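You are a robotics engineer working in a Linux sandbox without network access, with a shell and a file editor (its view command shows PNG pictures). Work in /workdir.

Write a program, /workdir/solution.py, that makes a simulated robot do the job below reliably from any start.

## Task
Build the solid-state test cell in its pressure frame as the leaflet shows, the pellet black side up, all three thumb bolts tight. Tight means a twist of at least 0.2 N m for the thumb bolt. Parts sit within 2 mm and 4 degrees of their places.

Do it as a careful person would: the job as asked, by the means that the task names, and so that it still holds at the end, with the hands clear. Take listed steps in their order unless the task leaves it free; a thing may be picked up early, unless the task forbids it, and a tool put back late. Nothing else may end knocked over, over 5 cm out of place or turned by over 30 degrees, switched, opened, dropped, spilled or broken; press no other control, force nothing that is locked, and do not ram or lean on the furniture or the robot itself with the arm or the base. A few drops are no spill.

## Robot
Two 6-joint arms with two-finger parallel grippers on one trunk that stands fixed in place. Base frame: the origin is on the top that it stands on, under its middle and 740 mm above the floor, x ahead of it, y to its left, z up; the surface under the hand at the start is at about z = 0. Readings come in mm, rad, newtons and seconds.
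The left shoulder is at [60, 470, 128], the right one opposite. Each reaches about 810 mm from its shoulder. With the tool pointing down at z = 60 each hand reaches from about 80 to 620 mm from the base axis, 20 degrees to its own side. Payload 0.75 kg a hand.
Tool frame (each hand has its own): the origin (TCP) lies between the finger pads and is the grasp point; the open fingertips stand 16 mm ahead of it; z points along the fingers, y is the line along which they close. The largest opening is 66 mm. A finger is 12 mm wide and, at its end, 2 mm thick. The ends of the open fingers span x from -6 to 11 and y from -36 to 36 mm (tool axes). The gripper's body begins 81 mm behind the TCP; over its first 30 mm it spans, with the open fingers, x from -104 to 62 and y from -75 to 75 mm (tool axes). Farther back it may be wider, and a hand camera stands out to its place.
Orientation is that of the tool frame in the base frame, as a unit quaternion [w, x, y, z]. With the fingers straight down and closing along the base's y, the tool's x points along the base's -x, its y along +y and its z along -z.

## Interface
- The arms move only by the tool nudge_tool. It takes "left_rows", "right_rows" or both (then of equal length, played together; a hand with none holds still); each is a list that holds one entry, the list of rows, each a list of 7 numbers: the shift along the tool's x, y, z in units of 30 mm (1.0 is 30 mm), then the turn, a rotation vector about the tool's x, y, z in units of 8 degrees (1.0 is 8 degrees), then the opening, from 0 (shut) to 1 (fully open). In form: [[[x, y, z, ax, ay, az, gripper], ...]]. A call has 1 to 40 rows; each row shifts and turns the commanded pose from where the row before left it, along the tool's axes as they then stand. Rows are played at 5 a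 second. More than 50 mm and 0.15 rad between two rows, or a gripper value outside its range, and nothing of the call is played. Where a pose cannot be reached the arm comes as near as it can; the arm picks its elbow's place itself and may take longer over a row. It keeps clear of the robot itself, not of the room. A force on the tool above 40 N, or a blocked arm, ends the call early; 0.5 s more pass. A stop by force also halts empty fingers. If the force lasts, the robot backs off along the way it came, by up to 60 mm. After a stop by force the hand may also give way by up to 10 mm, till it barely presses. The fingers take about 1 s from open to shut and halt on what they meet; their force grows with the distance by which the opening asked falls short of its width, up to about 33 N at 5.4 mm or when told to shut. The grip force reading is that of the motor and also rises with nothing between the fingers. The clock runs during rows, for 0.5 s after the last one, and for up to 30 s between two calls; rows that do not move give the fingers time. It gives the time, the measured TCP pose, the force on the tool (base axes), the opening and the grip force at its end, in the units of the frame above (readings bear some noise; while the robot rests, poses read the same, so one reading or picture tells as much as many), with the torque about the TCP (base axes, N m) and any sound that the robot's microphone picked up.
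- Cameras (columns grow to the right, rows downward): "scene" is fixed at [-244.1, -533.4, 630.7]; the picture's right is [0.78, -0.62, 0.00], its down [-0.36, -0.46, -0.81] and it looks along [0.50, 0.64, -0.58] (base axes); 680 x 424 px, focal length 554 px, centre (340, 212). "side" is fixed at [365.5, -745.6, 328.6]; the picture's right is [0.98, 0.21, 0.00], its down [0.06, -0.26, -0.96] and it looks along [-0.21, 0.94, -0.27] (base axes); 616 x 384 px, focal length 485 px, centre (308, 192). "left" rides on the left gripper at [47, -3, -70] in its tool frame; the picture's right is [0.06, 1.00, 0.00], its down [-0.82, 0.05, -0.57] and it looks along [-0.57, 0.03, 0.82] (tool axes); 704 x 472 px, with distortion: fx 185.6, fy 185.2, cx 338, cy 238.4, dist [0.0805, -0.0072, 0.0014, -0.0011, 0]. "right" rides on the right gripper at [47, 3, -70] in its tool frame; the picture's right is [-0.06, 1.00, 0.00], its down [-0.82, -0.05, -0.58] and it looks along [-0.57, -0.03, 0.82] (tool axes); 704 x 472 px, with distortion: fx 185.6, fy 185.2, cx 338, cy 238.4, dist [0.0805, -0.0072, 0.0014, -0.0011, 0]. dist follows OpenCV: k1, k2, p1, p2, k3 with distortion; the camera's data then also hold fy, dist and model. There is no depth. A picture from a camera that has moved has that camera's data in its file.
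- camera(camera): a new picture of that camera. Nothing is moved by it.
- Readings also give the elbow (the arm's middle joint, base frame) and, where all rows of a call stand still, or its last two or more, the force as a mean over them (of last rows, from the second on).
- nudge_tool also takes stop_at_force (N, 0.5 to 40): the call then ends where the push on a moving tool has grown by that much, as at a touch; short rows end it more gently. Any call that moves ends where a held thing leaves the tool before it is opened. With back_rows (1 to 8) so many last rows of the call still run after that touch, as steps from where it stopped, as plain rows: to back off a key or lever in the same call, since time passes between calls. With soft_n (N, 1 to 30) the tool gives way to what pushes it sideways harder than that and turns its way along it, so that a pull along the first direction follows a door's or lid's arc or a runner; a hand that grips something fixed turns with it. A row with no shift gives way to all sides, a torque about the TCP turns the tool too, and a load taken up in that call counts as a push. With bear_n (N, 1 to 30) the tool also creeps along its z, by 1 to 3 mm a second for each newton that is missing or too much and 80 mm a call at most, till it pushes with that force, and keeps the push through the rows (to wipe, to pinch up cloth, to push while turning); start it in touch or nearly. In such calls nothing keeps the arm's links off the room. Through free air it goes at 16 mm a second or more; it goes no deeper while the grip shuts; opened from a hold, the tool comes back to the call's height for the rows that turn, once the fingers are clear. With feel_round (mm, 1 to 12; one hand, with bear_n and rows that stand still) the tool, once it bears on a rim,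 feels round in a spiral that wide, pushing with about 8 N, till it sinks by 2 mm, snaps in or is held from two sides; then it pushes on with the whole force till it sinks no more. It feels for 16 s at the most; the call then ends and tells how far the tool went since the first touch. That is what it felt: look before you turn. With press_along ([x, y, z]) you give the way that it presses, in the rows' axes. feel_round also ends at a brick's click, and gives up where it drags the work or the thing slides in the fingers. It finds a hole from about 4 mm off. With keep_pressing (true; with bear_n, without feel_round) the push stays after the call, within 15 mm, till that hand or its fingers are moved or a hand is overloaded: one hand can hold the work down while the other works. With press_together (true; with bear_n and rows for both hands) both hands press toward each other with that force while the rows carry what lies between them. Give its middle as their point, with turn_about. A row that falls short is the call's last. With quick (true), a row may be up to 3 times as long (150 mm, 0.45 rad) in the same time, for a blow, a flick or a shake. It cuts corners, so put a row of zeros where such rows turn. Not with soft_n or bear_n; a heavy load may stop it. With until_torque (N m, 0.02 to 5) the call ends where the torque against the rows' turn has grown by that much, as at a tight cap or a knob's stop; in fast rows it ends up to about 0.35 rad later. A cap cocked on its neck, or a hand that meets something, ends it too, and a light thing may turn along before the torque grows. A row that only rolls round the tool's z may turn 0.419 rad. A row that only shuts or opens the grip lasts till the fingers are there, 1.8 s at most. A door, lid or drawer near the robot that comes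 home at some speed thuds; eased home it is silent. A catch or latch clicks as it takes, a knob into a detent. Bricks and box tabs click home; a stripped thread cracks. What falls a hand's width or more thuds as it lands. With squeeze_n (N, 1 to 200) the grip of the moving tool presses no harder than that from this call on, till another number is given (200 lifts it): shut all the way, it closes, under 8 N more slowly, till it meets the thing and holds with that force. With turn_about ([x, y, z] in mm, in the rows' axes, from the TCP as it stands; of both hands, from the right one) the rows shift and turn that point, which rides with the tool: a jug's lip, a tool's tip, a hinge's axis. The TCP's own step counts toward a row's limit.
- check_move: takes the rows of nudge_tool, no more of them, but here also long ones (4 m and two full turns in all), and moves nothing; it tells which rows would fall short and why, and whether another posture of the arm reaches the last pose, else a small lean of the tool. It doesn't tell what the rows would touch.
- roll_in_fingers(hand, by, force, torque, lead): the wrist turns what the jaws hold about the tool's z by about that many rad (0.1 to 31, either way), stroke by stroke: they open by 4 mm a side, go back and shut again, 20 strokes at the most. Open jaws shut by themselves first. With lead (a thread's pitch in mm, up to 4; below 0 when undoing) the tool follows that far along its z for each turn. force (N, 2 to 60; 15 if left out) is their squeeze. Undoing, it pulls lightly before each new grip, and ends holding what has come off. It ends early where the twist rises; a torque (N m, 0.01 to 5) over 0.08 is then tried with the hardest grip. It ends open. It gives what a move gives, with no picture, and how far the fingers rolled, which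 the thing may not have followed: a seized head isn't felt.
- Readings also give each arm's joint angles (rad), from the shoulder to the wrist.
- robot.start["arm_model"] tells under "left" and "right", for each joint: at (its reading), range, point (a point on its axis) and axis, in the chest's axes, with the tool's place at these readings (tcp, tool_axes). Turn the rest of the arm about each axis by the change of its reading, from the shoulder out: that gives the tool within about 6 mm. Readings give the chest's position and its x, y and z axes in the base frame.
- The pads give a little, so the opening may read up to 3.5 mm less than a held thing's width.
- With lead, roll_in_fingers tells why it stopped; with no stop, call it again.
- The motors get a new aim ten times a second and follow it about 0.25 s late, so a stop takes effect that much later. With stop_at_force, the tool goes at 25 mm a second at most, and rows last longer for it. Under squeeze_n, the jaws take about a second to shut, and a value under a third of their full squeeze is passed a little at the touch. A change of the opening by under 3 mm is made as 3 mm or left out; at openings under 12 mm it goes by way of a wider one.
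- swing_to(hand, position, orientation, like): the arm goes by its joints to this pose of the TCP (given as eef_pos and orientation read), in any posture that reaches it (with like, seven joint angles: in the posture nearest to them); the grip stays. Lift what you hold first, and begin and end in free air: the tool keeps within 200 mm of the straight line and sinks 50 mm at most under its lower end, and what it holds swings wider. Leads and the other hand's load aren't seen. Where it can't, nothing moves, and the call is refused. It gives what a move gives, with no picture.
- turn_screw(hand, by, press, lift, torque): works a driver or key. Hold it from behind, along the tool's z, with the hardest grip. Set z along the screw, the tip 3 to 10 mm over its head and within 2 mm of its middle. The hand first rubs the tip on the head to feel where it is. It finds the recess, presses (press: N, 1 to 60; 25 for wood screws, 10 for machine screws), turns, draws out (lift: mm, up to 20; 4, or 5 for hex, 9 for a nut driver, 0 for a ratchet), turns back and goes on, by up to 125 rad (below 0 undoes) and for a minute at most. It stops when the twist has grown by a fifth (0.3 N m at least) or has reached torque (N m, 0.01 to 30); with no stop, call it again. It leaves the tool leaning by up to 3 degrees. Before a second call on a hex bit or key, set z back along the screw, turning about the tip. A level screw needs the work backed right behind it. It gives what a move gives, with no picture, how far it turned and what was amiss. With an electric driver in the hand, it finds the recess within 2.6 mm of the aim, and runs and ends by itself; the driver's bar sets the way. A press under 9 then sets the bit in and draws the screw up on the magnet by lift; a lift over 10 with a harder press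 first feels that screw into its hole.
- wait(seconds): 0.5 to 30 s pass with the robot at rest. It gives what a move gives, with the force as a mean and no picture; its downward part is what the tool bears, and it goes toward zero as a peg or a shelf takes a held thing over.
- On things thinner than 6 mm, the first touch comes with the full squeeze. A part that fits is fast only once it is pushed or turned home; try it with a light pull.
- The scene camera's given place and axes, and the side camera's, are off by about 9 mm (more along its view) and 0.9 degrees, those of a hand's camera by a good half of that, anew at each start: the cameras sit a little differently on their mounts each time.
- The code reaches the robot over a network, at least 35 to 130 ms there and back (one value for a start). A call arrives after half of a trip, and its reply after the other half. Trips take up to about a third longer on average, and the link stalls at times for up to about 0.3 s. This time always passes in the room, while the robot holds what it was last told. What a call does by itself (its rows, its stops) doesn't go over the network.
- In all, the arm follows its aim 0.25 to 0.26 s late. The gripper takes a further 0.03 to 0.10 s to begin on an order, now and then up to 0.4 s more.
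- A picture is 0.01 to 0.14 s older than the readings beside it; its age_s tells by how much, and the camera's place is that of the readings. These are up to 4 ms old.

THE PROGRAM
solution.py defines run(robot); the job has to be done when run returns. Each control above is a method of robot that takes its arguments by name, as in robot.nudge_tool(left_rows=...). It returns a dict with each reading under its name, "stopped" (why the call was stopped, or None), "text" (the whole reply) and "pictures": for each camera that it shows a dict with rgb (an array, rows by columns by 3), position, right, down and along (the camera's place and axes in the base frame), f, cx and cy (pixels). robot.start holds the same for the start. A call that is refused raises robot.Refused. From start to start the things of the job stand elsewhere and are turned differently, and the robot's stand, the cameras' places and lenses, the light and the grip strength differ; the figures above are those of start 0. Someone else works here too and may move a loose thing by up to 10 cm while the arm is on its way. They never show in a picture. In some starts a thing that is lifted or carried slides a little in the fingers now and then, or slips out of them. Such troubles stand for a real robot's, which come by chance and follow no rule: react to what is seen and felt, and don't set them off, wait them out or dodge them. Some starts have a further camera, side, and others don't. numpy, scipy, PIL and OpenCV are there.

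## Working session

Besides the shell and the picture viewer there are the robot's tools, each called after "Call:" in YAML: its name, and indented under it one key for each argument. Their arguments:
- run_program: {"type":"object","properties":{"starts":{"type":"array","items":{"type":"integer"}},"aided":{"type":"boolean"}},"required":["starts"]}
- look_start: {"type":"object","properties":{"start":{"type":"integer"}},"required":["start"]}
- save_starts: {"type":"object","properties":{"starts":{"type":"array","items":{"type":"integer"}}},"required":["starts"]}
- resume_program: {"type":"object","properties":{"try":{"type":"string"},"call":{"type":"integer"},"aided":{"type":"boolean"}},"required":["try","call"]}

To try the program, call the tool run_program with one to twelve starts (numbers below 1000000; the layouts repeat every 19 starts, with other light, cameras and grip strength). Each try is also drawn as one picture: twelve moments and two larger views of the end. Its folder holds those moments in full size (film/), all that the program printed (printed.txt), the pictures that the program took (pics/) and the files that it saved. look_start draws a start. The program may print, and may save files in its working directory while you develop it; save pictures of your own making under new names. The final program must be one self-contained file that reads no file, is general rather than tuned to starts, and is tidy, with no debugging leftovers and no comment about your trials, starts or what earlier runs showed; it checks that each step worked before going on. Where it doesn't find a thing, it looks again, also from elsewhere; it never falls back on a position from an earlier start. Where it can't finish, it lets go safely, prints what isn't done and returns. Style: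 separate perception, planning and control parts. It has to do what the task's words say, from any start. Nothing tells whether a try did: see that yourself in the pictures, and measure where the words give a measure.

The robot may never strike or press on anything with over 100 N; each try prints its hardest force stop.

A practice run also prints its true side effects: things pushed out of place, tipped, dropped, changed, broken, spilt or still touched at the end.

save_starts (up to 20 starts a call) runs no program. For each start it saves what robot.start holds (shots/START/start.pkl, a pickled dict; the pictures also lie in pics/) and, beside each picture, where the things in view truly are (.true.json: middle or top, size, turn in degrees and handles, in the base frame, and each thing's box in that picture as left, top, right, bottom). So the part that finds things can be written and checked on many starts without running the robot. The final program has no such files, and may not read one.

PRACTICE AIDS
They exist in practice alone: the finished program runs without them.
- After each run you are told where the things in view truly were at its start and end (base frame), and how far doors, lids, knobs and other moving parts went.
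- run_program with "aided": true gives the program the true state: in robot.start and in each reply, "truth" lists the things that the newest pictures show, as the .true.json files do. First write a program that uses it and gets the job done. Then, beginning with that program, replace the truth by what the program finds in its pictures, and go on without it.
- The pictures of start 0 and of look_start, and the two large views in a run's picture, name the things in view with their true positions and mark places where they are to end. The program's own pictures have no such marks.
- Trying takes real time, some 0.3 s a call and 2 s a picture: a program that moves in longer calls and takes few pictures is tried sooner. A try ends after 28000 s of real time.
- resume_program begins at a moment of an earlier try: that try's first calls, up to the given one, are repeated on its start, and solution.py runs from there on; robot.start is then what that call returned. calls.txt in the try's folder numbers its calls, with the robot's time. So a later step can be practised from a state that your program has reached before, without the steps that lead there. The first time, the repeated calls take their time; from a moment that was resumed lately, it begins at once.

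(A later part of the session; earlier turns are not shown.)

```bash
cd /workdir; cat src/80_control.py src/85_scout.py
```

```text
# =====================================================================
# Control: moving the soft arms
# =====================================================================

class Link:
    """The robot and its latest readings."""

    def __init__(self, robot):
        self.robot, self.readings = robot, robot.start

    def call(self, name, **arguments):
        try:
            reply = getattr(self.robot, name)(**arguments)
        except self.robot.Refused as refusal:
            raise Trouble("%s was refused: %s" % (name, refusal))
        if "left_eef_pos" in reply:
            self.readings = reply
        return reply


class Arm:
    """Each joint rests anywhere within a friction band about its aim, so the aim is set off to make up for it."""

    SAG = np.array([0.0, -1.88, -1.8, -9.0, -7.0, 0.0]) * TICK          # per N m of the arm's weight
    BAND = np.array([2.8, 2.2, 4.4, 0.6, 0.2, 2.2]) * TICK
    LEARNING = np.array([0.4, 0.4, 0.4, 0.2, 0.2, 0.3])
    STUCK = np.array([1.5, 0.9, 1.3, 0.0, 0.0, 3.0]) * TICK               # a joint this near is left alone

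    def __init__(self, link, side, world):
        self.link, self.side, start = link, side, link.readings
        self.kinematics = Kinematics(start["arm_model"][side], np.array(start["chest position"]))
        mount = self.kinematics.forward(self.angles).inverse() @ camera_pose(start["pictures"][side])
        self.calibration = Calibration(self.kinematics, mount)
        self.planner = Planner(self.calibration, world)
        world.add_arm(self.kinematics.shoulder)
        self.aimed, self.bias = self.angles, np.zeros(6)
        self.grip, self.hold, self.slipped = OPEN, None, False

    def reading(self, name):
        return self.link.readings[self.side + "_" + name]

    @property
    def angles(self):
        """The joint readings, refined by the finer reading of the TCP."""
        a = np.array(self.reading("joint angles"))[JOINTS] * self.kinematics.signs
        tcp = self.kinematics.forward(a).p
        slopes = self.kinematics.jacobian(a, tcp)[:3]
        return a + slopes.T @ np.linalg.solve(slopes @ slopes.T + 400.0 ** 2 * np.eye(3), self.reading("eef_pos") - tcp)

    @property
    def tool(self):
        return self.calibration.tool(self.angles)

    @property
    def opening(self):
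        return self.reading("opening")

    def look(self):
        data = self.link.call("camera", camera=self.side)["pictures"][self.side]
        picture = Picture(data, self.angles, self.tool, self.calibration.mount, self.opening)
        picture.mask_fingers()
        return picture

    def aim(self, goal, way):
        """The aim that brings the joints to goal when they come the given way (-1 to 1 each)."""
        weight = self.kinematics.weight_torque(goal)
        band = self.BAND + [0.0, 0.8 * TICK * abs(weight[1]), 0.0, 0.0, 0.0, 0.0]
        aim = goal + self.SAG * weight + band * way + self.bias
        aim[0] = np.clip(aim[0], self.kinematics.low[0], self.kinematics.high[0])
        return aim

    def joints_for(self, tool):
        goal = self.calibration.angles_for(tool)
        if goal[2] < self.kinematics.low[2] - 0.04:
            raise Trouble("a pose is out of the %s arm's reach" % self.side)
        return goal

    def swing(self, aim):
        pose = self.kinematics.forward(aim)
        try:
            reply = self.link.call("swing_to", hand=self.side, position=pose.p.tolist(),
                                   orientation=np.roll(Rotation.from_matrix(pose.R).as_quat(), 1).tolist(),
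                                   like=np.insert(aim * self.kinematics.signs, 2, 0.0).tolist())
        except Trouble:
            return self.play(np.linspace(self.aimed, aim, int(np.abs(aim - self.aimed).max() / 0.05) + 2)[1:])
        self.aimed = aim
        self.check(reply)

    def play(self, aims, **options):
        for first in range(0, len(aims), 40):
            rows, pose = [], self.kinematics.forward(self.aimed)
            for aim in aims[first:first + 40]:
                step = pose.inverse() @ self.kinematics.forward(aim)
                rows.append(np.r_[step.p / 30, rotation_vector(step.R) / (8 * DEG), self.grip / OPEN].tolist())
                pose, self.aimed = pose @ step, aim
            self.check(self.link.call("nudge_tool", **{self.side + "_rows": [rows]}, **options))

    def check(self, reply):
        if reply["stopped"] or "out of reach" in reply["text"]:
            self.aimed = self.aim(self.angles, 0.0)
            self.slipped |= "left the tool" in (reply["stopped"] or "")
            raise Trouble("the %s arm was stopped: %s" % (self.side, reply["stopped"] or "out of reach"))

    def paced(self, path, speed):
        """Joint angles for each row along a path of joint angles, starting and ending gently."""
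        poses = [self.kinematics.forward(a) for a in path]
        changes = np.array([a.change_to(b) for a, b in zip(poses, poses[1:])])
        lengths = np.max([np.linalg.norm(changes[:, :3], axis=1), 250 * np.linalg.norm(changes[:, 3:], axis=1),
                          250 * np.abs(np.diff(path, axis=0)).max(axis=1)], axis=0)
        marks = np.r_[0.0, np.cumsum(lengths + 1e-6)]
        steps = np.ones(1) * speed / 5 * 0.35
        while steps.sum() < marks[-1]:
            count = np.arange(len(steps) + 1)
            steps = speed / 5 * np.minimum(0.35 * (1 + np.minimum(count, count[::-1])), 1.0)
        places = np.cumsum(steps) / steps.sum() * marks[-1]
        return np.array([np.interp(places, marks, joint) for joint in np.transpose(path)]).T

    def follow(self, legs, speed):
        """Along legs of tool poses, at speed mm a second."""
        goals = [self.angles]
        for leg in legs:
            goals += list(self.paced([goals[-1]] + [self.joints_for(tool) for tool in leg], speed))
        aims = [self.aim(goal, np.clip((goal - before) / TICK, -1, 1)) for before, goal in zip(goals, goals[1:])]
        self.play(aims)
        self.swing(aims[-1])

    def travel(self, goal):
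        legs = self.planner.route(self.tool, goal, self.opening, self.hold)
        if legs is None:
            raise Trouble("no clear way for the %s arm" % self.side)
        if legs:
            self.follow(legs, 150.0 if self.hold is None else 120.0)

    def glide(self, goal, speed=50.0):
        self.follow([straight(self.tool, goal)], speed)

    def rise(self, height):
        """Straight up, as far as the arm reaches."""
        way = list(takewhile(lambda tool: self.planner.reaches(tool, -0.05), straight(self.tool, self.tool.shifted(UP * height), 3.0)))
        if way and height > 0.5:
            self.follow([way], 50.0)

    def relax(self):
        """Stops pressing on whatever the hand touches."""
        self.swing(self.aim(self.angles, 0.0))

    def step(self, tool, point=PINCH, press=0.0, learn=True):
        """One short move that brings a point of the tool to where that pose has it, pressing down with press N.

        The wrist, which has little friction, makes up for the joints that are left alone."""
        goal, now = self.joints_for(tool), self.angles
        slopes = self.kinematics.jacobian(goal, tool.apply(point))[:3]
        way = np.sign(goal - now) * (np.abs(goal - now) > self.STUCK)
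        left = (goal - now) * (way == 0)
        goal -= left
        wrist = slopes[:, 3:5]
        goal[3:5] += np.linalg.solve(wrist.T @ wrist + 40.0 ** 2 * np.eye(2), wrist.T @ (slopes @ left))
        torque = -1e-3 * press * slopes[2]
        if press:
            way[1:3] = np.sign(torque[1:3])
        self.swing(self.aim(goal, way) - self.SAG * torque)
        if learn:
            change = self.LEARNING * np.abs(way) * np.clip(goal - self.angles, -4 * TICK, 4 * TICK)
            self.bias = np.clip(self.bias + change, -6 * TICK, 6 * TICK)

    def miss(self, tool, point):
        return self.tool.apply(point) - tool.apply(point)

    def settle(self, tool, tolerance, point=PINCH, tries=7, height_tolerance=1.3):
        """Corrects until the given point of the tool is where that pose has it."""
        for _ in range(tries):
            miss = self.miss(tool, point)
            if np.hypot(miss[0], miss[1]) < tolerance and abs(miss[2]) < height_tolerance:
                return
            if np.linalg.norm(miss) > 12.0 or self.reading("force")[2] > 12.0:
                raise Trouble("the %s hand is held back by something" % self.side)
            self.step(tool, point)

    def lower(self, tool, point, stride=1.3):
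        """Down to a pose in short steps, or until something bears the hand. Returns the height that is left."""
        pressing, free = 0.0, [0.5]
        while True:
            height, force = self.miss(tool, point)[2], self.reading("force")[2]
            if height < 0.4 or pressing > 10.0 or (pressing >= 3.0 and force - np.median(free) > 3.5):
                return height
            drop = min(stride, height) if not pressing else 0.3
            self.step(tool.shifted(UP * (height - drop)), point, pressing, learn=False)
            sunk = height - self.miss(tool, point)[2]
            if sunk < 0.45:
                pressing += 1.5
            else:
                pressing = max(0.0, pressing - 1.5 * sunk)
                free.append(self.reading("force")[2])

    def feel_floor(self, tool, point=PINCH):
        """Down till the hand is borne, as expected at this pose. Returns how much higher it was."""
        self.glide(tool.shifted(UP * 5.0))
        return self.lower(tool.shifted(-UP * 6.0), point) - 6.0

    def set_fingers(self, opening):
        self.grip = float(np.clip(opening, 0.0, OPEN))
        self.play([self.aimed] * 2, squeeze_n=200.0)

    def shut_fingers(self, squeeze, opening=0.0):
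        """With so many N, or else just to an opening."""
        self.grip, self.slipped = opening, False
        self.play([self.aimed] * 6, squeeze_n=200.0 if opening else squeeze)

    @property
    def gripped(self):
        """The fingers stand as wide as the held part."""
        return self.hold is not None and not self.slipped and -4.0 < self.opening - self.hold.kind.width < 1.5

    def turn(self, way, torque):
        """Along tool poses about an upright axis. True if a twist of this many N m ended it."""
        goals = [self.joints_for(tool) for tool in way]
        aims = [self.aim(goal, np.clip((goal - before) / TICK, -1, 1)) for before, goal in zip([self.angles] + goals, goals)]
        try:
            self.play(aims, until_torque=torque)
        except Trouble:
            if "torque" not in (self.link.readings["stopped"] or ""):
                raise
            return True
        if abs(wrap(self.tool.yaw - way[-1].yaw)) < 0.15:
            return False
        self.relax()
        return True


# =====================================================================
# Control: looking for things
# =====================================================================

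SURE = 0.5          # a search has found its thing from this support on


def make_room(arms, working=None):
    """Parks every arm but the working one."""
    for arm in arms:
        if arm is not working and np.linalg.norm(arm.tool.p - arm.planner.parking.p) > 60:
            arm.travel(arm.planner.parking)


class Scout:
    """Moves the hand cameras about, and keeps the world and the arms' calibrations up to date."""

    def __init__(self, arms, world):
        self.arms, self.world, self.taken = arms, world, []

    def visit(self, arm, tools):
        make_room(self.arms, arm)
        if arm.hold is None and arm.grip < OPEN:
            arm.set_fingers(OPEN)
        pictures = []
        for tool in tools:
            if arm.planner.route(arm.tool, tool, arm.opening, arm.hold) is not None:
                arm.travel(tool)
                pictures.append(arm.look())
        return pictures

    def survey(self):
        """Finds everything on the table, and the arms' errors."""
        for arm in self.arms:
            self.see_fingers(arm)
        for round_ in range(3):
            for arm in self.arms:
                self.taken += [(arm.calibration, picture) for picture in self.visit(arm, arm.planner.overview(round_))]
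            self.take_stock()
            if len(self.world.things) == len(LEAFLET_STEPS) and LEAFLET in self.world.fixtures:
                break
        if self.world.base is None or RACK not in self.world.fixtures:
            raise Trouble("the frame's base or the rack can't be found")
        for arm in reversed(self.arms):
            self.taken += [(arm.calibration, picture) for picture in self.visit(arm, arm.planner.base_views())]
        self.calibrate(8.0, 3.0)
        for thing in self.world.things:
            fit = recognise(self.pictures, thing.kind.shape, thing.pose, self.world.solids([thing]))
            thing.pose = fit.pose if fit.support > SURE else thing.pose
        self.world.clutter, self.taken = clutter(self.pictures, self.world.cloud()), []

    @property
    def pictures(self):
        return [picture for _, picture in self.taken]

    def see_fingers(self, arm):
        for opening in (40.0, OPEN):
            arm.set_fingers(opening)
            picture = arm.look()
            fit = find_fingertips(picture)
            if fit.support > 0.6:
                arm.calibration.note_fingers(picture, fit)
        calibrate([arm.calibration], Pose(CENTRE))

    def calibrate(self, *searches):
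        """Sights the base anew in all pictures, ever more narrowly, and fits the arms' errors to that."""
        for reach in searches:
            for arm in self.arms:
                arm.calibration.base_sightings = []
            blockers = self.world.blockers(self.world.base.p, [BASE])
            for calibration, picture in self.taken:
                fit = fit_pose(picture, BASE, self.world.base, [0.6 * reach] * 3 + [0.015 + 0.0015 * reach] * 3, reach, blockers)
                if fit.support > 0.7 and fit.support * fit.points > 60:
                    calibration.note_base(picture, fit)
            self.solve()

    def solve(self):
        self.world.move_base(calibrate([arm.calibration for arm in self.arms], self.world.base))
        for calibration, picture in self.taken:
            picture.tool, picture.mount = calibration.tool(picture.angles), calibration.mount
            picture.mask_fingers()

    def take_stock(self):
        world, pictures = self.world, self.pictures
        if world.base is None:
            for picture, fit in spot_base(pictures):
                self.taken[pictures.index(picture)][0].note_base(picture, fit)
                world.move_base(fit.pose)
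            if world.base is None:
                return
            self.solve()
        self.calibrate(35.0, 15.0, 5.0)
        world.move_base(orient(pictures, world.base, 90 * DEG, [(SOCKET, place) for place in BOLT_PLACES]))
        for holder, contents in CONTENTS.items():
            fit = Fit(None) if holder in world.fixtures else search(pictures, holder, TABLE, world.solids())
            if fit.support > SURE:
                pose = orient(pictures, fit.pose, 180 * DEG, [(kind.shape, place) for kind, place in contents])
                world.fixtures[holder] = pose
                world.things += [Thing(kind, pose @ Pose(place), holder) for kind, place in contents]
        fit = search_leaflet(pictures, world.solids([LEAFLET]))
        if fit.support > SURE:
            world.fixtures[LEAFLET] = fit.pose
        for kind in LOOSE:
            if not any(thing.kind is kind for thing in world.things):
                fit = search(pictures, kind.shape, TABLE, world.solids())
                if fit.support > SURE:
                    world.things.append(Thing(kind, fit.pose))

    def look_round(self, point, distance, count):
        """Pictures of the place round a point, by the arm that has the better views."""
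        arms = [arm for arm in self.arms if arm.hold is not None] or self.arms
        views = [(arm, arm.planner.viewpoints(point, distance, count, OPEN, arm.hold)) for arm in arms]
        arm, tools = max(views, key=lambda view: len(view[1]) - apart(view[0].tool.p, point) / 1000)
        return self.visit(arm, tools)

    def search_rounds(self, point):
        """Ever more pictures and wider regions round a point."""
        pictures = self.look_round(at_height(point, 20.0), 230.0, 3)
        yield pictures, around(point, 150.0)
        for round_ in range(2):
            for arm in self.arms:
                pictures = pictures + self.visit(arm, arm.planner.overview(round_))
            yield pictures, TABLE

    def find_base(self):
        world = self.world
        for pictures, region in self.search_rounds(world.base.p):
            fit = search(pictures, BASE, region, world.solids([BASE] + [thing for thing in world.things if thing.fitted]))
            if fit.support > SURE:
                world.move_base(Pose(fit.pose.p, rot_z(world.base.yaw + wrap(fit.pose.yaw - world.base.yaw, 90 * DEG))))
                return
        raise Trouble("the base can't be found again")

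    def find(self, thing, near):
        """Looks for a part that was moved or has fallen, first near a point."""
        for pictures, region in self.search_rounds(near):
            if thing.holder is not None:
                self.follow_holder(pictures, thing.holder, region)
            if self.locate(pictures, thing, region):
                return
        raise Trouble("the %s can't be found" % thing.kind.name)

    def follow_holder(self, pictures, holder, region):
        world, before = self.world, self.world.fixtures[holder]
        fit = search(pictures, holder, region, world.solids([holder] + [t for t in world.things if t.holder is holder]))
        if fit.support > SURE and apart(fit.pose.p, before.p) > 5.0:
            world.move_holder(holder, Pose(fit.pose.p, rot_z(before.yaw + wrap(fit.pose.yaw - before.yaw, 180 * DEG))))

    def locate(self, pictures, thing, region):
        """Where the part was before, else standing elsewhere, else fallen over; each has to show clearly better."""
        shape, solids = thing.kind.shape, self.world.solids([thing])
        floors = {0.0} | {float(round(pose.p[2] + other.height)) for other, pose in solids
                          if isinstance(other, Slab) or apart(pose.p, self.world.base.p) < 5}
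        best = before = recognise(pictures, shape, thing.pose, solids)
        for method in (search,) if thing.kind.thin else (search, search_fallen):
            if best.support < 0.85:
                fit = best_of(method(pictures, shape, region, solids, floor) for floor in floors)
                best = fit if fit.support > best.support + 0.1 * (best.support > SURE) else best
        if best.support > SURE:
            thing.pose, thing.holder = best.pose, thing.holder if best is before else None
        return best.support > SURE
```

```bash
cd /workdir; cat src/10_geometry.py src/40_shapes.py src/45_parts.py
```

```text
from contextlib import contextmanager
from dataclasses import dataclass, replace
from functools import cached_property, lru_cache
from itertools import chain, islice, product, takewhile

import cv2
import numpy as np
from scipy.optimize import least_squares
from scipy.spatial import ConvexHull, KDTree
from scipy.spatial.transform import Rotation

DEG = np.pi / 180
UP = np.array([0.0, 0.0, 1.0])


# =====================================================================
# Geometry
# =====================================================================

def rotation(vector):
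    return cv2.Rodrigues(np.asarray(vector, float))[0]


def rotation_vector(matrix):
    return Rotation.from_matrix(matrix).as_rotvec()


def rot_z(angle):
    c, s = np.cos(angle), np.sin(angle)
    return np.array([[c, -s, 0.0], [s, c, 0.0], [0.0, 0.0, 1.0]])


def rot_y(angle):
    c, s = np.cos(angle), np.sin(angle)
    return np.array([[c, 0.0, s], [0.0, 1.0, 0.0], [-s, 0.0, c]])


def wrap(angle, period=2 * np.pi):
    return (angle + period / 2) % period - period / 2


def heading(angle):
    return np.array([np.cos(angle), np.sin(angle), 0.0])


def unit(vectors):
    return vectors / (np.linalg.norm(vectors, axis=-1, keepdims=True) + 1e-12)


def turn_between(a, b):
    """The shortest turn that takes one direction to another."""
    axis = np.cross(a, b)
    return rotation(unit(axis) * np.arctan2(np.linalg.norm(axis), a @ b))


def at_height(point, z):
    return np.array([point[0], point[1], z], float)


def apart(a, b):
    """Distance in plan view."""
    return float(np.hypot(a[0] - b[0], a[1] - b[1]))


def tool_axes(yaw, lean=0.0):
    """The tool pointing down, its camera side facing away from yaw, its tips leaning toward yaw."""
    return rot_z(yaw) @ rot_y(np.pi - lean)


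class Pose:
    """A rigid placement: position p and axes R (as columns)."""

    def __init__(self, p, R=None):
        self.p = np.array(p, float)
        self.R = np.eye(3) if R is None else R

    def __matmul__(self, other):
        return Pose(self.p + self.R @ other.p, self.R @ other.R)

    def inverse(self):
        return Pose(-self.R.T @ self.p, self.R.T)

    def apply(self, points):
        return np.asarray(points, float) @ self.R.T + self.p

    def local(self, points):
        return (np.asarray(points, float) - self.p) @ self.R

    def shifted(self, shift):
        return Pose(self.p + shift, self.R)

    def varied(self, change):
        """Shifted by change[:3] and turned in place by change[3:], both in the outer axes."""
        return Pose(self.p + change[:3], rotation(change[3:]) @ self.R)

    def change_to(self, other):
        return np.r_[other.p - self.p, rotation_vector(other.R @ self.R.T)]

    @property
    def yaw(self):
        return float(np.arctan2(-self.R[0, 1], self.R[1, 1]))

    @property
    def tilt(self):
        return float(np.arccos(np.clip(self.R[2, 2], -1.0, 1.0)))

    @property
    def fallen(self):
        return self.tilt > 20 * DEG


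def settled(pose, z=None):
    """The same pose standing upright, at another height if one is given."""
    return Pose(at_height(pose.p, pose.p[2] if z is None else z), rot_z(pose.yaw))


# =====================================================================
# Perception: shapes of the parts (mm; each stands on its origin)
# =====================================================================

def circle(radius, z, centre=(0.0, 0.0), spacing=2.0):
    count = max(16, int(2 * np.pi * radius / spacing))
    angles = np.arange(count) * 2 * np.pi / count
    out = np.c_[np.cos(angles), np.sin(angles), np.zeros(count)]
    return at_height(centre, z) + radius * out, np.cross(UP, out)


def segment(a, b, spacing=2.0):
    a, b = np.array(a, float), np.array(b, float)
    count = max(1, int(np.linalg.norm(b - a) / spacing))
    return a + (b - a) * ((np.arange(count) + 0.5) / count)[:, None], np.tile(unit(b - a), (count, 1))


def joined(curves):
    return np.vstack([c[0] for c in curves]), np.vstack([c[1] for c in curves])


def sight_lines(points, eye, low, high):
    """Ends of the stretch of each line of sight that runs between two heights, and whether there is one."""
    rise = eye[2] - points[:, 2]
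    rise = np.where(np.abs(rise) < 1e-6, 1e-6, rise)
    shares = np.sort(np.clip((np.array([[low], [high]]) - points[:, 2]) / rise, 0, 1), axis=0)
    first, last = (points[:, :2] + (eye - points)[:, :2] * share[:, None] for share in shares)
    return first, last, shares[1] > shares[0] + 1e-9


class Turned:
    """A round part made of tubes (inner radius, outer radius, bottom, top), with rims (radius, z) that show."""

    def __init__(self, tubes, rims, flanks=()):
        self.tubes, self.rims, self.flanks = tubes, rims, list(flanks)
        self.radius = max(tube[1] for tube in tubes)
        self.height = max(tube[3] for tube in tubes)
        self.edges = joined([circle(radius, z, spacing=min(2.0, radius / 5)) for radius, z in rims])

    def under(self, other, z):
        """This part together with another one on the same axis, whose underside is z higher."""
        return Turned(self.tubes + [(inner, outer, low + z, high + z) for inner, outer, low, high in other.tubes],
                      self.rims + [(radius, level + z) for radius, level in other.rims],
                      self.flanks + [(radius, low + z, high + z) for radius, low, high in other.flanks])

    def outline(self, eye):
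        curves = [self.edges]
        for radius, low, high in self.flanks:
            if np.hypot(eye[0], eye[1]) > radius + 3:
                half = np.arccos(radius / np.hypot(eye[0], eye[1]))
                for side in (half, -half):
                    foot = radius * heading(np.arctan2(eye[1], eye[0]) + side)
                    curves.append(segment(at_height(foot, low), at_height(foot, high), 2.5))
        points, tangents = joined(curves)
        seen = ~self.hides(points, eye, 0.7)
        return points[seen], tangents[seen]

    def distance(self, flat):
        return np.linalg.norm(flat, axis=1) - self.radius

    def hides(self, points, eye, slack):
        hidden = np.zeros(len(points), bool)
        for inner, outer, low, high in self.tubes:
            first, last, passes = sight_lines(points, eye, low + 0.1 * slack, high - 0.1 * slack)
            way = last - first
            share = np.clip(-(first * way).sum(axis=1) / ((way * way).sum(axis=1) + 1e-9), 0, 1)
            nearest = np.linalg.norm(first + way * share[:, None], axis=1)
            farthest = np.maximum(np.linalg.norm(first, axis=1), np.linalg.norm(last, axis=1))
            hidden |= passes & (nearest < outer - slack) & ((farthest > inner + slack) | (inner == 0))
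        return hidden

    @cached_property
    def surface(self):
        return np.vstack([circle(outer, z, spacing=5.0)[0] for _, outer, low, high in self.tubes
                          for z in np.linspace(low, high, int((high - low) / 8) + 2)])

    @cached_property
    def core(self):
        """Points inside the material."""
        return np.vstack([circle((inner + outer) / 2, z)[0] for inner, outer, low, high in self.tubes
                          for z in np.linspace(low, high, 5)[1:-1]])

    @cached_property
    def rests(self):
        """The poses, other than upright, in which it stays on a level top, with its middle over the origin."""
        inner, outer, low, high = np.transpose(self.tubes)
        centre = np.array([0.0, np.average((low + high) / 2, weights=(outer ** 2 - inner ** 2) * (high - low))])
        hull = ConvexHull(np.c_[np.r_[outer, outer, -outer, -outer], np.r_[low, high, low, high]])
        rests = [Pose(-offset * UP, rot_y(np.arctan2(abs(out), -up)))
                 for (out, up, offset), (a, b) in zip(hull.equations, hull.points[hull.simplices])
                 if (out > 0.1 or (up > 0.99 and len(self.tubes) > 1)) and 0 < (centre - a) @ (b - a) < (b - a) @ (b - a)]
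        return sorted((rest.shifted(-at_height(rest.R[:, 2] * self.height / 2, 0.0)) for rest in rests), key=lambda rest: rest.tilt)


class Slab:
    """A convex plate with rounded corners, known by the outline of its top and by marks on it."""

    rests = ()

    def __init__(self, corners, rounding, height, marks=(), knob=None):
        self.corners, self.rounding, self.height, self.knob = np.array(corners, float), rounding, height, knob
        self.radius = np.linalg.norm(self.corners, axis=1).max() + rounding
        ways = unit(np.roll(self.corners, -1, axis=0) - self.corners)
        self.outward = ways[:, ::-1] * [1, -1]
        curves = list(marks)
        for i, corner in enumerate(self.corners):
            out, before = self.outward[i], self.outward[i - 1]
            following = self.corners[(i + 1) % len(ways)]
            curves.append(segment(at_height(corner + rounding * out, height),
                                  at_height(following + rounding * out, height), 3.0))
            points, tangents = circle(rounding, height, corner, 3.0)
            arc = unit(points[:, :2] - corner) @ unit(out + before) > out @ unit(out + before)
            curves.append((points[arc], tangents[arc]))
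        self.edges = joined(curves)

    def outline(self, eye):
        if self.knob is None:
            return self.edges
        points, tangents = joined([self.edges, self.knob.outline(eye)])
        seen = ~self.knob.hides(points, eye, 0.7)
        return points[seen], tangents[seen]

    def distance(self, flat):
        """Plan-view distance of points from the plate's edge; negative inside."""
        from_corners = flat[:, None] - self.corners
        inside = (from_corners * self.outward).sum(axis=2).max(axis=1)
        ways = np.roll(self.corners, -1, axis=0) - self.corners
        share = np.clip((from_corners * ways).sum(axis=2) / (ways * ways).sum(axis=1), 0, 1)
        outside = np.linalg.norm(from_corners - share[:, :, None] * ways, axis=2).min(axis=1)
        return np.where(inside < 0, inside, outside) - self.rounding

    def hides(self, points, eye, slack):
        first, last, passes = sight_lines(points, eye, 0.0, self.height)
        hidden = passes & (np.minimum(self.distance(first), self.distance(last)) < -slack)
        return hidden if self.knob is None else hidden | self.knob.hides(points, eye, slack)

    @cached_property
    def surface(self):
        steps = np.arange(-self.radius, self.radius, 9.0)
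        grid = np.stack(np.meshgrid(steps, steps, [self.height]), axis=-1).reshape(-1, 3)
        parts = [self.edges[0][::2], self.edges[0][::2] * [1, 1, 0], grid[self.distance(grid[:, :2]) < 0]]
        return np.vstack(parts + ([] if self.knob is None else [self.knob.surface]))


class Easel:
    """A panel that leans back, toward +x, from a foot that runs along y, with a prop behind it."""

    def __init__(self, width, length, lean):
        self.half, self.foot = np.array([0.0, width / 2, 0.0]), np.array([0.0, 0.0, 4.0])
        self.slope, self.radius = length * np.array([np.sin(lean), 0.0, np.cos(lean)]), np.hypot(width / 2, length / 2)
        self.height = self.slope[2]
        corners = self.foot + np.array([-self.half, self.half, self.slope + self.half, self.slope - self.half])
        self.edges = joined([segment(a, b, 5.0) for a, b in zip(corners, np.roll(corners, -1, axis=0))])

    def outline(self, eye):
        return self.edges

    def distance(self, flat):
        return np.max([-flat[:, 0], flat[:, 0] - self.slope[0], np.abs(flat[:, 1]) - self.half[1]], axis=0)

    def hides(self, points, eye, slack):
        normal = np.cross(self.half, self.slope)
        share = ((self.foot - points) @ normal) / ((eye - points) @ normal + 1e-9)
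        crossing = points + (eye - points) * share[:, None]
        return (share > 0.02) & (share < 1) & (self.distance(crossing) < 0)

    @cached_property
    def surface(self):
        ups = [self.foot + share * self.slope for share in np.linspace(0, 1, 24)]
        rows = [segment(up - 1.04 * self.half, up + 1.04 * self.half, 12.0)[0] for up in ups]
        props = [segment(up + side * self.half, at_height(up + side * self.half, 0.0), 15.0)[0]
                 for up in ups[1::2] for side in (0.9, -0.9)]
        return np.vstack(rows + props)


def rectangle(length, width, rounding):
    x, y = length / 2 - rounding, width / 2 - rounding
    return [(x, -y), (x, y), (-x, y), (-x, -y)]


BOLT_PLACES = [45.0 * heading(angle * DEG) for angle in (90, 210, 330)]
BASE_TOP = 21.0
PLATE_TOP = 13.6

BASE = Slab(rectangle(124.0, 124.0, 8.0), 8.0, BASE_TOP)
RECESS = Turned([(0, 20.6, 0, BASE_TOP)], [(20.6, BASE_TOP)])
SOCKET = Turned([(0, 7.8, 0, BASE_TOP)], [(7.8, BASE_TOP)])
RACK = Slab(rectangle(152.0, 80.0, 3.0), 3.0, 27.0)
TRAY = Slab(rectangle(190.0, 50.0, 3.0), 3.0, 14.0)
LEAFLET = Easel(420.0, 300.0, 30.0 * DEG)
ARM_FOOT = Turned([(0, 105, 0, 12), (0, 70, 12, 120)], [(105, 12)])
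MAST_FOOT = Turned([(0, 46, 0, 45)], [(46, 30)])
PLATE = Slab([place[:2] for place in BOLT_PLACES], 14.0, PLATE_TOP, [circle(5.2, PLATE_TOP, place) for place in BOLT_PLACES],
             Turned([(0, 9, PLATE_TOP, 28)], [(9, 28)], [(9, PLATE_TOP, 28)]))
CUP = Turned([(0, 20, 0, 10), (16.5, 20, 10, 14)], [(20, 14), (16.5, 13.4), (20, 1)], [(20, 1, 14)])
STEEL_PISTON = Turned([(0, 16, 0, 12), (0, 6.45, 12, 38)], [(15.9, 12), (6.45, 38), (15.9, 0.7)], [(6.45, 14, 38)])
RING = Turned([(6.8, 11, 0, 4)], [(11.1, 3.2), (6.76, 3.3)])
BODY = Turned([(6.7, 20, 0, 6), (6.7, 15, 6, 35.5), (11.76, 15, 35.5, 38)],
              [(15.05, 37.8), (11.76, 37.9), (6.64, 35.5), (20.15, 5.7), (20.1, 0.7)], [(15, 6, 38)])
JACKET = Turned([(15.5, 20, 0, 24)], [(19.9, 23.8), (16, 24), (19.9, 0.5)], [(20, 0, 24)])
PELLET = Turned([(0, 6.5, 0, 6)], [(6.53, 6.2), (6.58, 2.3)])
BRASS_PISTON = Turned([(0, 6.5, 0, 12), (0, 16, 12, 24)], [(16.15, 23.3), (16.1, 12.1), (6.4, 0.3)],
                      [(16.1, 12, 23), (6.5, 1, 12)])
CAP = Turned([(0, 20, 0, 14)], [(20.1, 13.7), (20, 0.7)], [(20, 1, 14)])
SLEEVE = Turned([(3.3, 7, 0, 91)], [(7, 91), (3.3, 91), (7, 0.5)], [(7, 1, 91)])
BOLT = Turned([(0, 3, 0, 109), (0, 13, 109, 119)], [(13, 119), (13, 109)], [(2.9, 8, 100)])


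class Fingertips:
    """The edges of both fingertips that the hand's own camera sees, in tool axes."""

    radius = 60.0
    EDGES = np.array([[[15.5, 18.16, -22.0], [7.97, 1.32, 16.05]],
                      [[7.22, 0.19, 15.76], [-1.81, 0.07, 15.57]],
                      [[-1.74, 0.02, 15.98], [-15.53, 3.83, -22.0]]])

    def __init__(self, opening):
        self.opening = opening

    def outline(self, eye):
        curves = [segment(*((edge + [0, self.opening / 2, 0]) * [1, side, 1]), 1.0)
                  for edge in self.EDGES for side in (1, -1)]
        return joined([(points[1:-1], tangents[1:-1]) for points, tangents in curves])


# =====================================================================
# The parts and what is known about them
# =====================================================================

@dataclass(frozen=True)
class Kind:
    """What is known of a part beforehand. Heights are those of its underside, in mm."""

    name: str
    shape: object
    entry: float        # where it first meets the cell
    release: float      # as deep as the fingers can take it
    seat: float         # where it ends
    tips: float         # the fingertips hold it this far above its underside
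    width: float        # and it is this wide there
    squeeze: float      # N
    mates: tuple = ()   # the shapes of the parts that centre it, if that is not the base
    play: float = 0.8   # it still finds its way in from this far off
    shut: float = 0.0   # a soft part is held by closing the fingers just this far

    @property
    def thin(self):
        return self.shape.height < 10.0


class Kinds:
    cup = Kind("white cup", CUP, 21.0, 17.0, 17.0, 6.0, 40.0, 15.0)
    steel_piston = Kind("steel piston", STEEL_PISTON, 31.0, 27.0, 27.0, 20.0, 13.0, 20.0, (CUP,))
    lower_ring = Kind("lower seal ring", RING, 65.0, 39.0, 39.0, -0.3, 22.0, 3.0, (STEEL_PISTON,), shut=20.9)
    body = Kind("cell body", BODY, 65.0, 43.0, 43.0, 18.0, 30.0, 15.0, (STEEL_PISTON,))
    jacket = Kind("steel jacket", JACKET, 81.0, 49.0, 49.0, 8.0, 40.0, 20.0, (BODY,))
    pellet = Kind("pellet", PELLET, 78.6, 76.2, 65.0, 2.4, 13.0, 6.0, (BODY, JACKET))
    upper_ring = Kind("upper seal ring", RING, 81.0, 79.6, 78.2, 1.4, 22.0, 3.0, (BODY, JACKET), shut=20.9)
    brass_piston = Kind("brass piston", BRASS_PISTON, 82.5, 71.0, 71.0, 14.0, 32.0, 20.0, (BODY, JACKET))
    cap = Kind("black cap", CAP, 95.0, 91.0, 91.0, 4.0, 40.0, 15.0, (BRASS_PISTON,))
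    sleeve = Kind("spacer sleeve", SLEEVE, 21.0, 15.5, 15.5, 72.0, 14.0, 20.0)
    plate = Kind("pressure plate", PLATE, 106.5, 101.0, 101.0, 17.0, 18.0, 30.0)
    bolt = Kind("thumb bolt", BOLT, 115.0, 14.3, 14.3, 110.5, 26.0, 20.0, (PLATE,), 2.5)


CENTRE = np.zeros(3)
LOOSE = [Kinds.plate, Kinds.jacket, Kinds.cap, Kinds.cup, Kinds.body, Kinds.brass_piston, Kinds.steel_piston]
CONTENTS = {RACK: [(Kinds.sleeve, (x, -25.0, 8.0)) for x in (-52.0, 0.0, 52.0)]
                  + [(Kinds.bolt, (x, 23.0, 3.5)) for x in (-52.0, 0.0, 52.0)],
            TRAY: [(Kinds.pellet, (-21.5, 0.0, 22.0)), (Kinds.upper_ring, (22.5, 0.0, 22.0)),
                   (Kinds.lower_ring, (68.5, 0.0, 22.0))]}
LEAFLET_STEPS = ([(kind, CENTRE) for kind in (Kinds.cup, Kinds.steel_piston, Kinds.lower_ring, Kinds.body, Kinds.jacket,
                                              Kinds.pellet, Kinds.upper_ring, Kinds.brass_piston, Kinds.cap)]
                 + [(Kinds.sleeve, place) for place in BOLT_PLACES] + [(Kinds.plate, CENTRE)]
                 + [(Kinds.bolt, place) for place in BOLT_PLACES])


class Trouble(Exception):
    """A step went wrong."""


class Missing(Trouble):
    """A part, or the base, is not where it was expected."""

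    def __init__(self, what):
        super().__init__("the %s is not where it was" % ("base" if what is BASE else what.kind.name))
        self.what = what


class Thing:
    """One part, where it was last seen. Once it is fitted, its pose is kept relative to the base."""

    def __init__(self, kind, pose, holder=None):
        self.kind, self.pose, self.holder = kind, pose, holder
        self.bound_for, self.fitted = None, None
        self.grips_tried = []

    def distrust(self, arm, yaw, lean):
        """Grows with each grip like this one that has not brought the part away."""
        return 0.25 * sum(other is arm and abs(wrap(yaw - its_yaw)) < 0.4 and abs(lean - its_lean) < 0.1
                          for other, its_yaw, its_lean in self.grips_tried)


class World:
    """All that is known to stand on the table."""

    def __init__(self):
        self.base, self.things, self.fixtures, self.clutter = None, [], {}, np.zeros((0, 3))
        self.robot = [(MAST_FOOT, Pose(CENTRE))]
        self.keep_out = [circle(38.0, z, (-0.25 * z, 0.0), 10.0)[0] for z in range(55, 500, 15)] + [circle(51.0, 40.0)[0]]

    def add_arm(self, shoulder):
        self.robot.append((ARM_FOOT, Pose(at_height(shoulder, 0.0))))
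        self.keep_out += [circle(98.0, z, shoulder, 10.0)[0] for z in range(40, 121, 16)]

    def move_base(self, pose):
        self.base = settled(pose, 0.0)
        for thing in self.things:
            if thing.fitted is not None:
                thing.pose = self.base @ thing.fitted

    def move_holder(self, shape, pose):
        for thing in self.things:
            if thing.holder is shape:
                thing.pose = pose @ self.fixtures[shape].inverse() @ thing.pose
        self.fixtures[shape] = pose

    def fitted(self, *shapes):
        return [thing for shape in shapes for thing in self.things if thing.fitted is not None and thing.kind.shape is shape]

    def unfitted(self, kind):
        return [thing for thing in self.things if thing.kind is kind and thing.fitted is None]

    def solids(self, without=()):
        """Shape and pose of everything."""
        known = list(self.fixtures.items()) + ([] if self.base is None else [(BASE, self.base)])
        return (self.robot + [(shape, pose) for shape, pose in known if shape not in without]
                + [(thing.kind.shape, thing.pose) for thing in self.things if thing not in without])

    def blockers(self, point, without=()):
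        return [(shape, pose) for shape, pose in self.solids(without) if apart(pose.p, point) < shape.radius + 130]

    def cloud(self, without=()):
        return np.vstack(self.keep_out + [pose.apply(shape.surface) for shape, pose in self.solids(without)])
```

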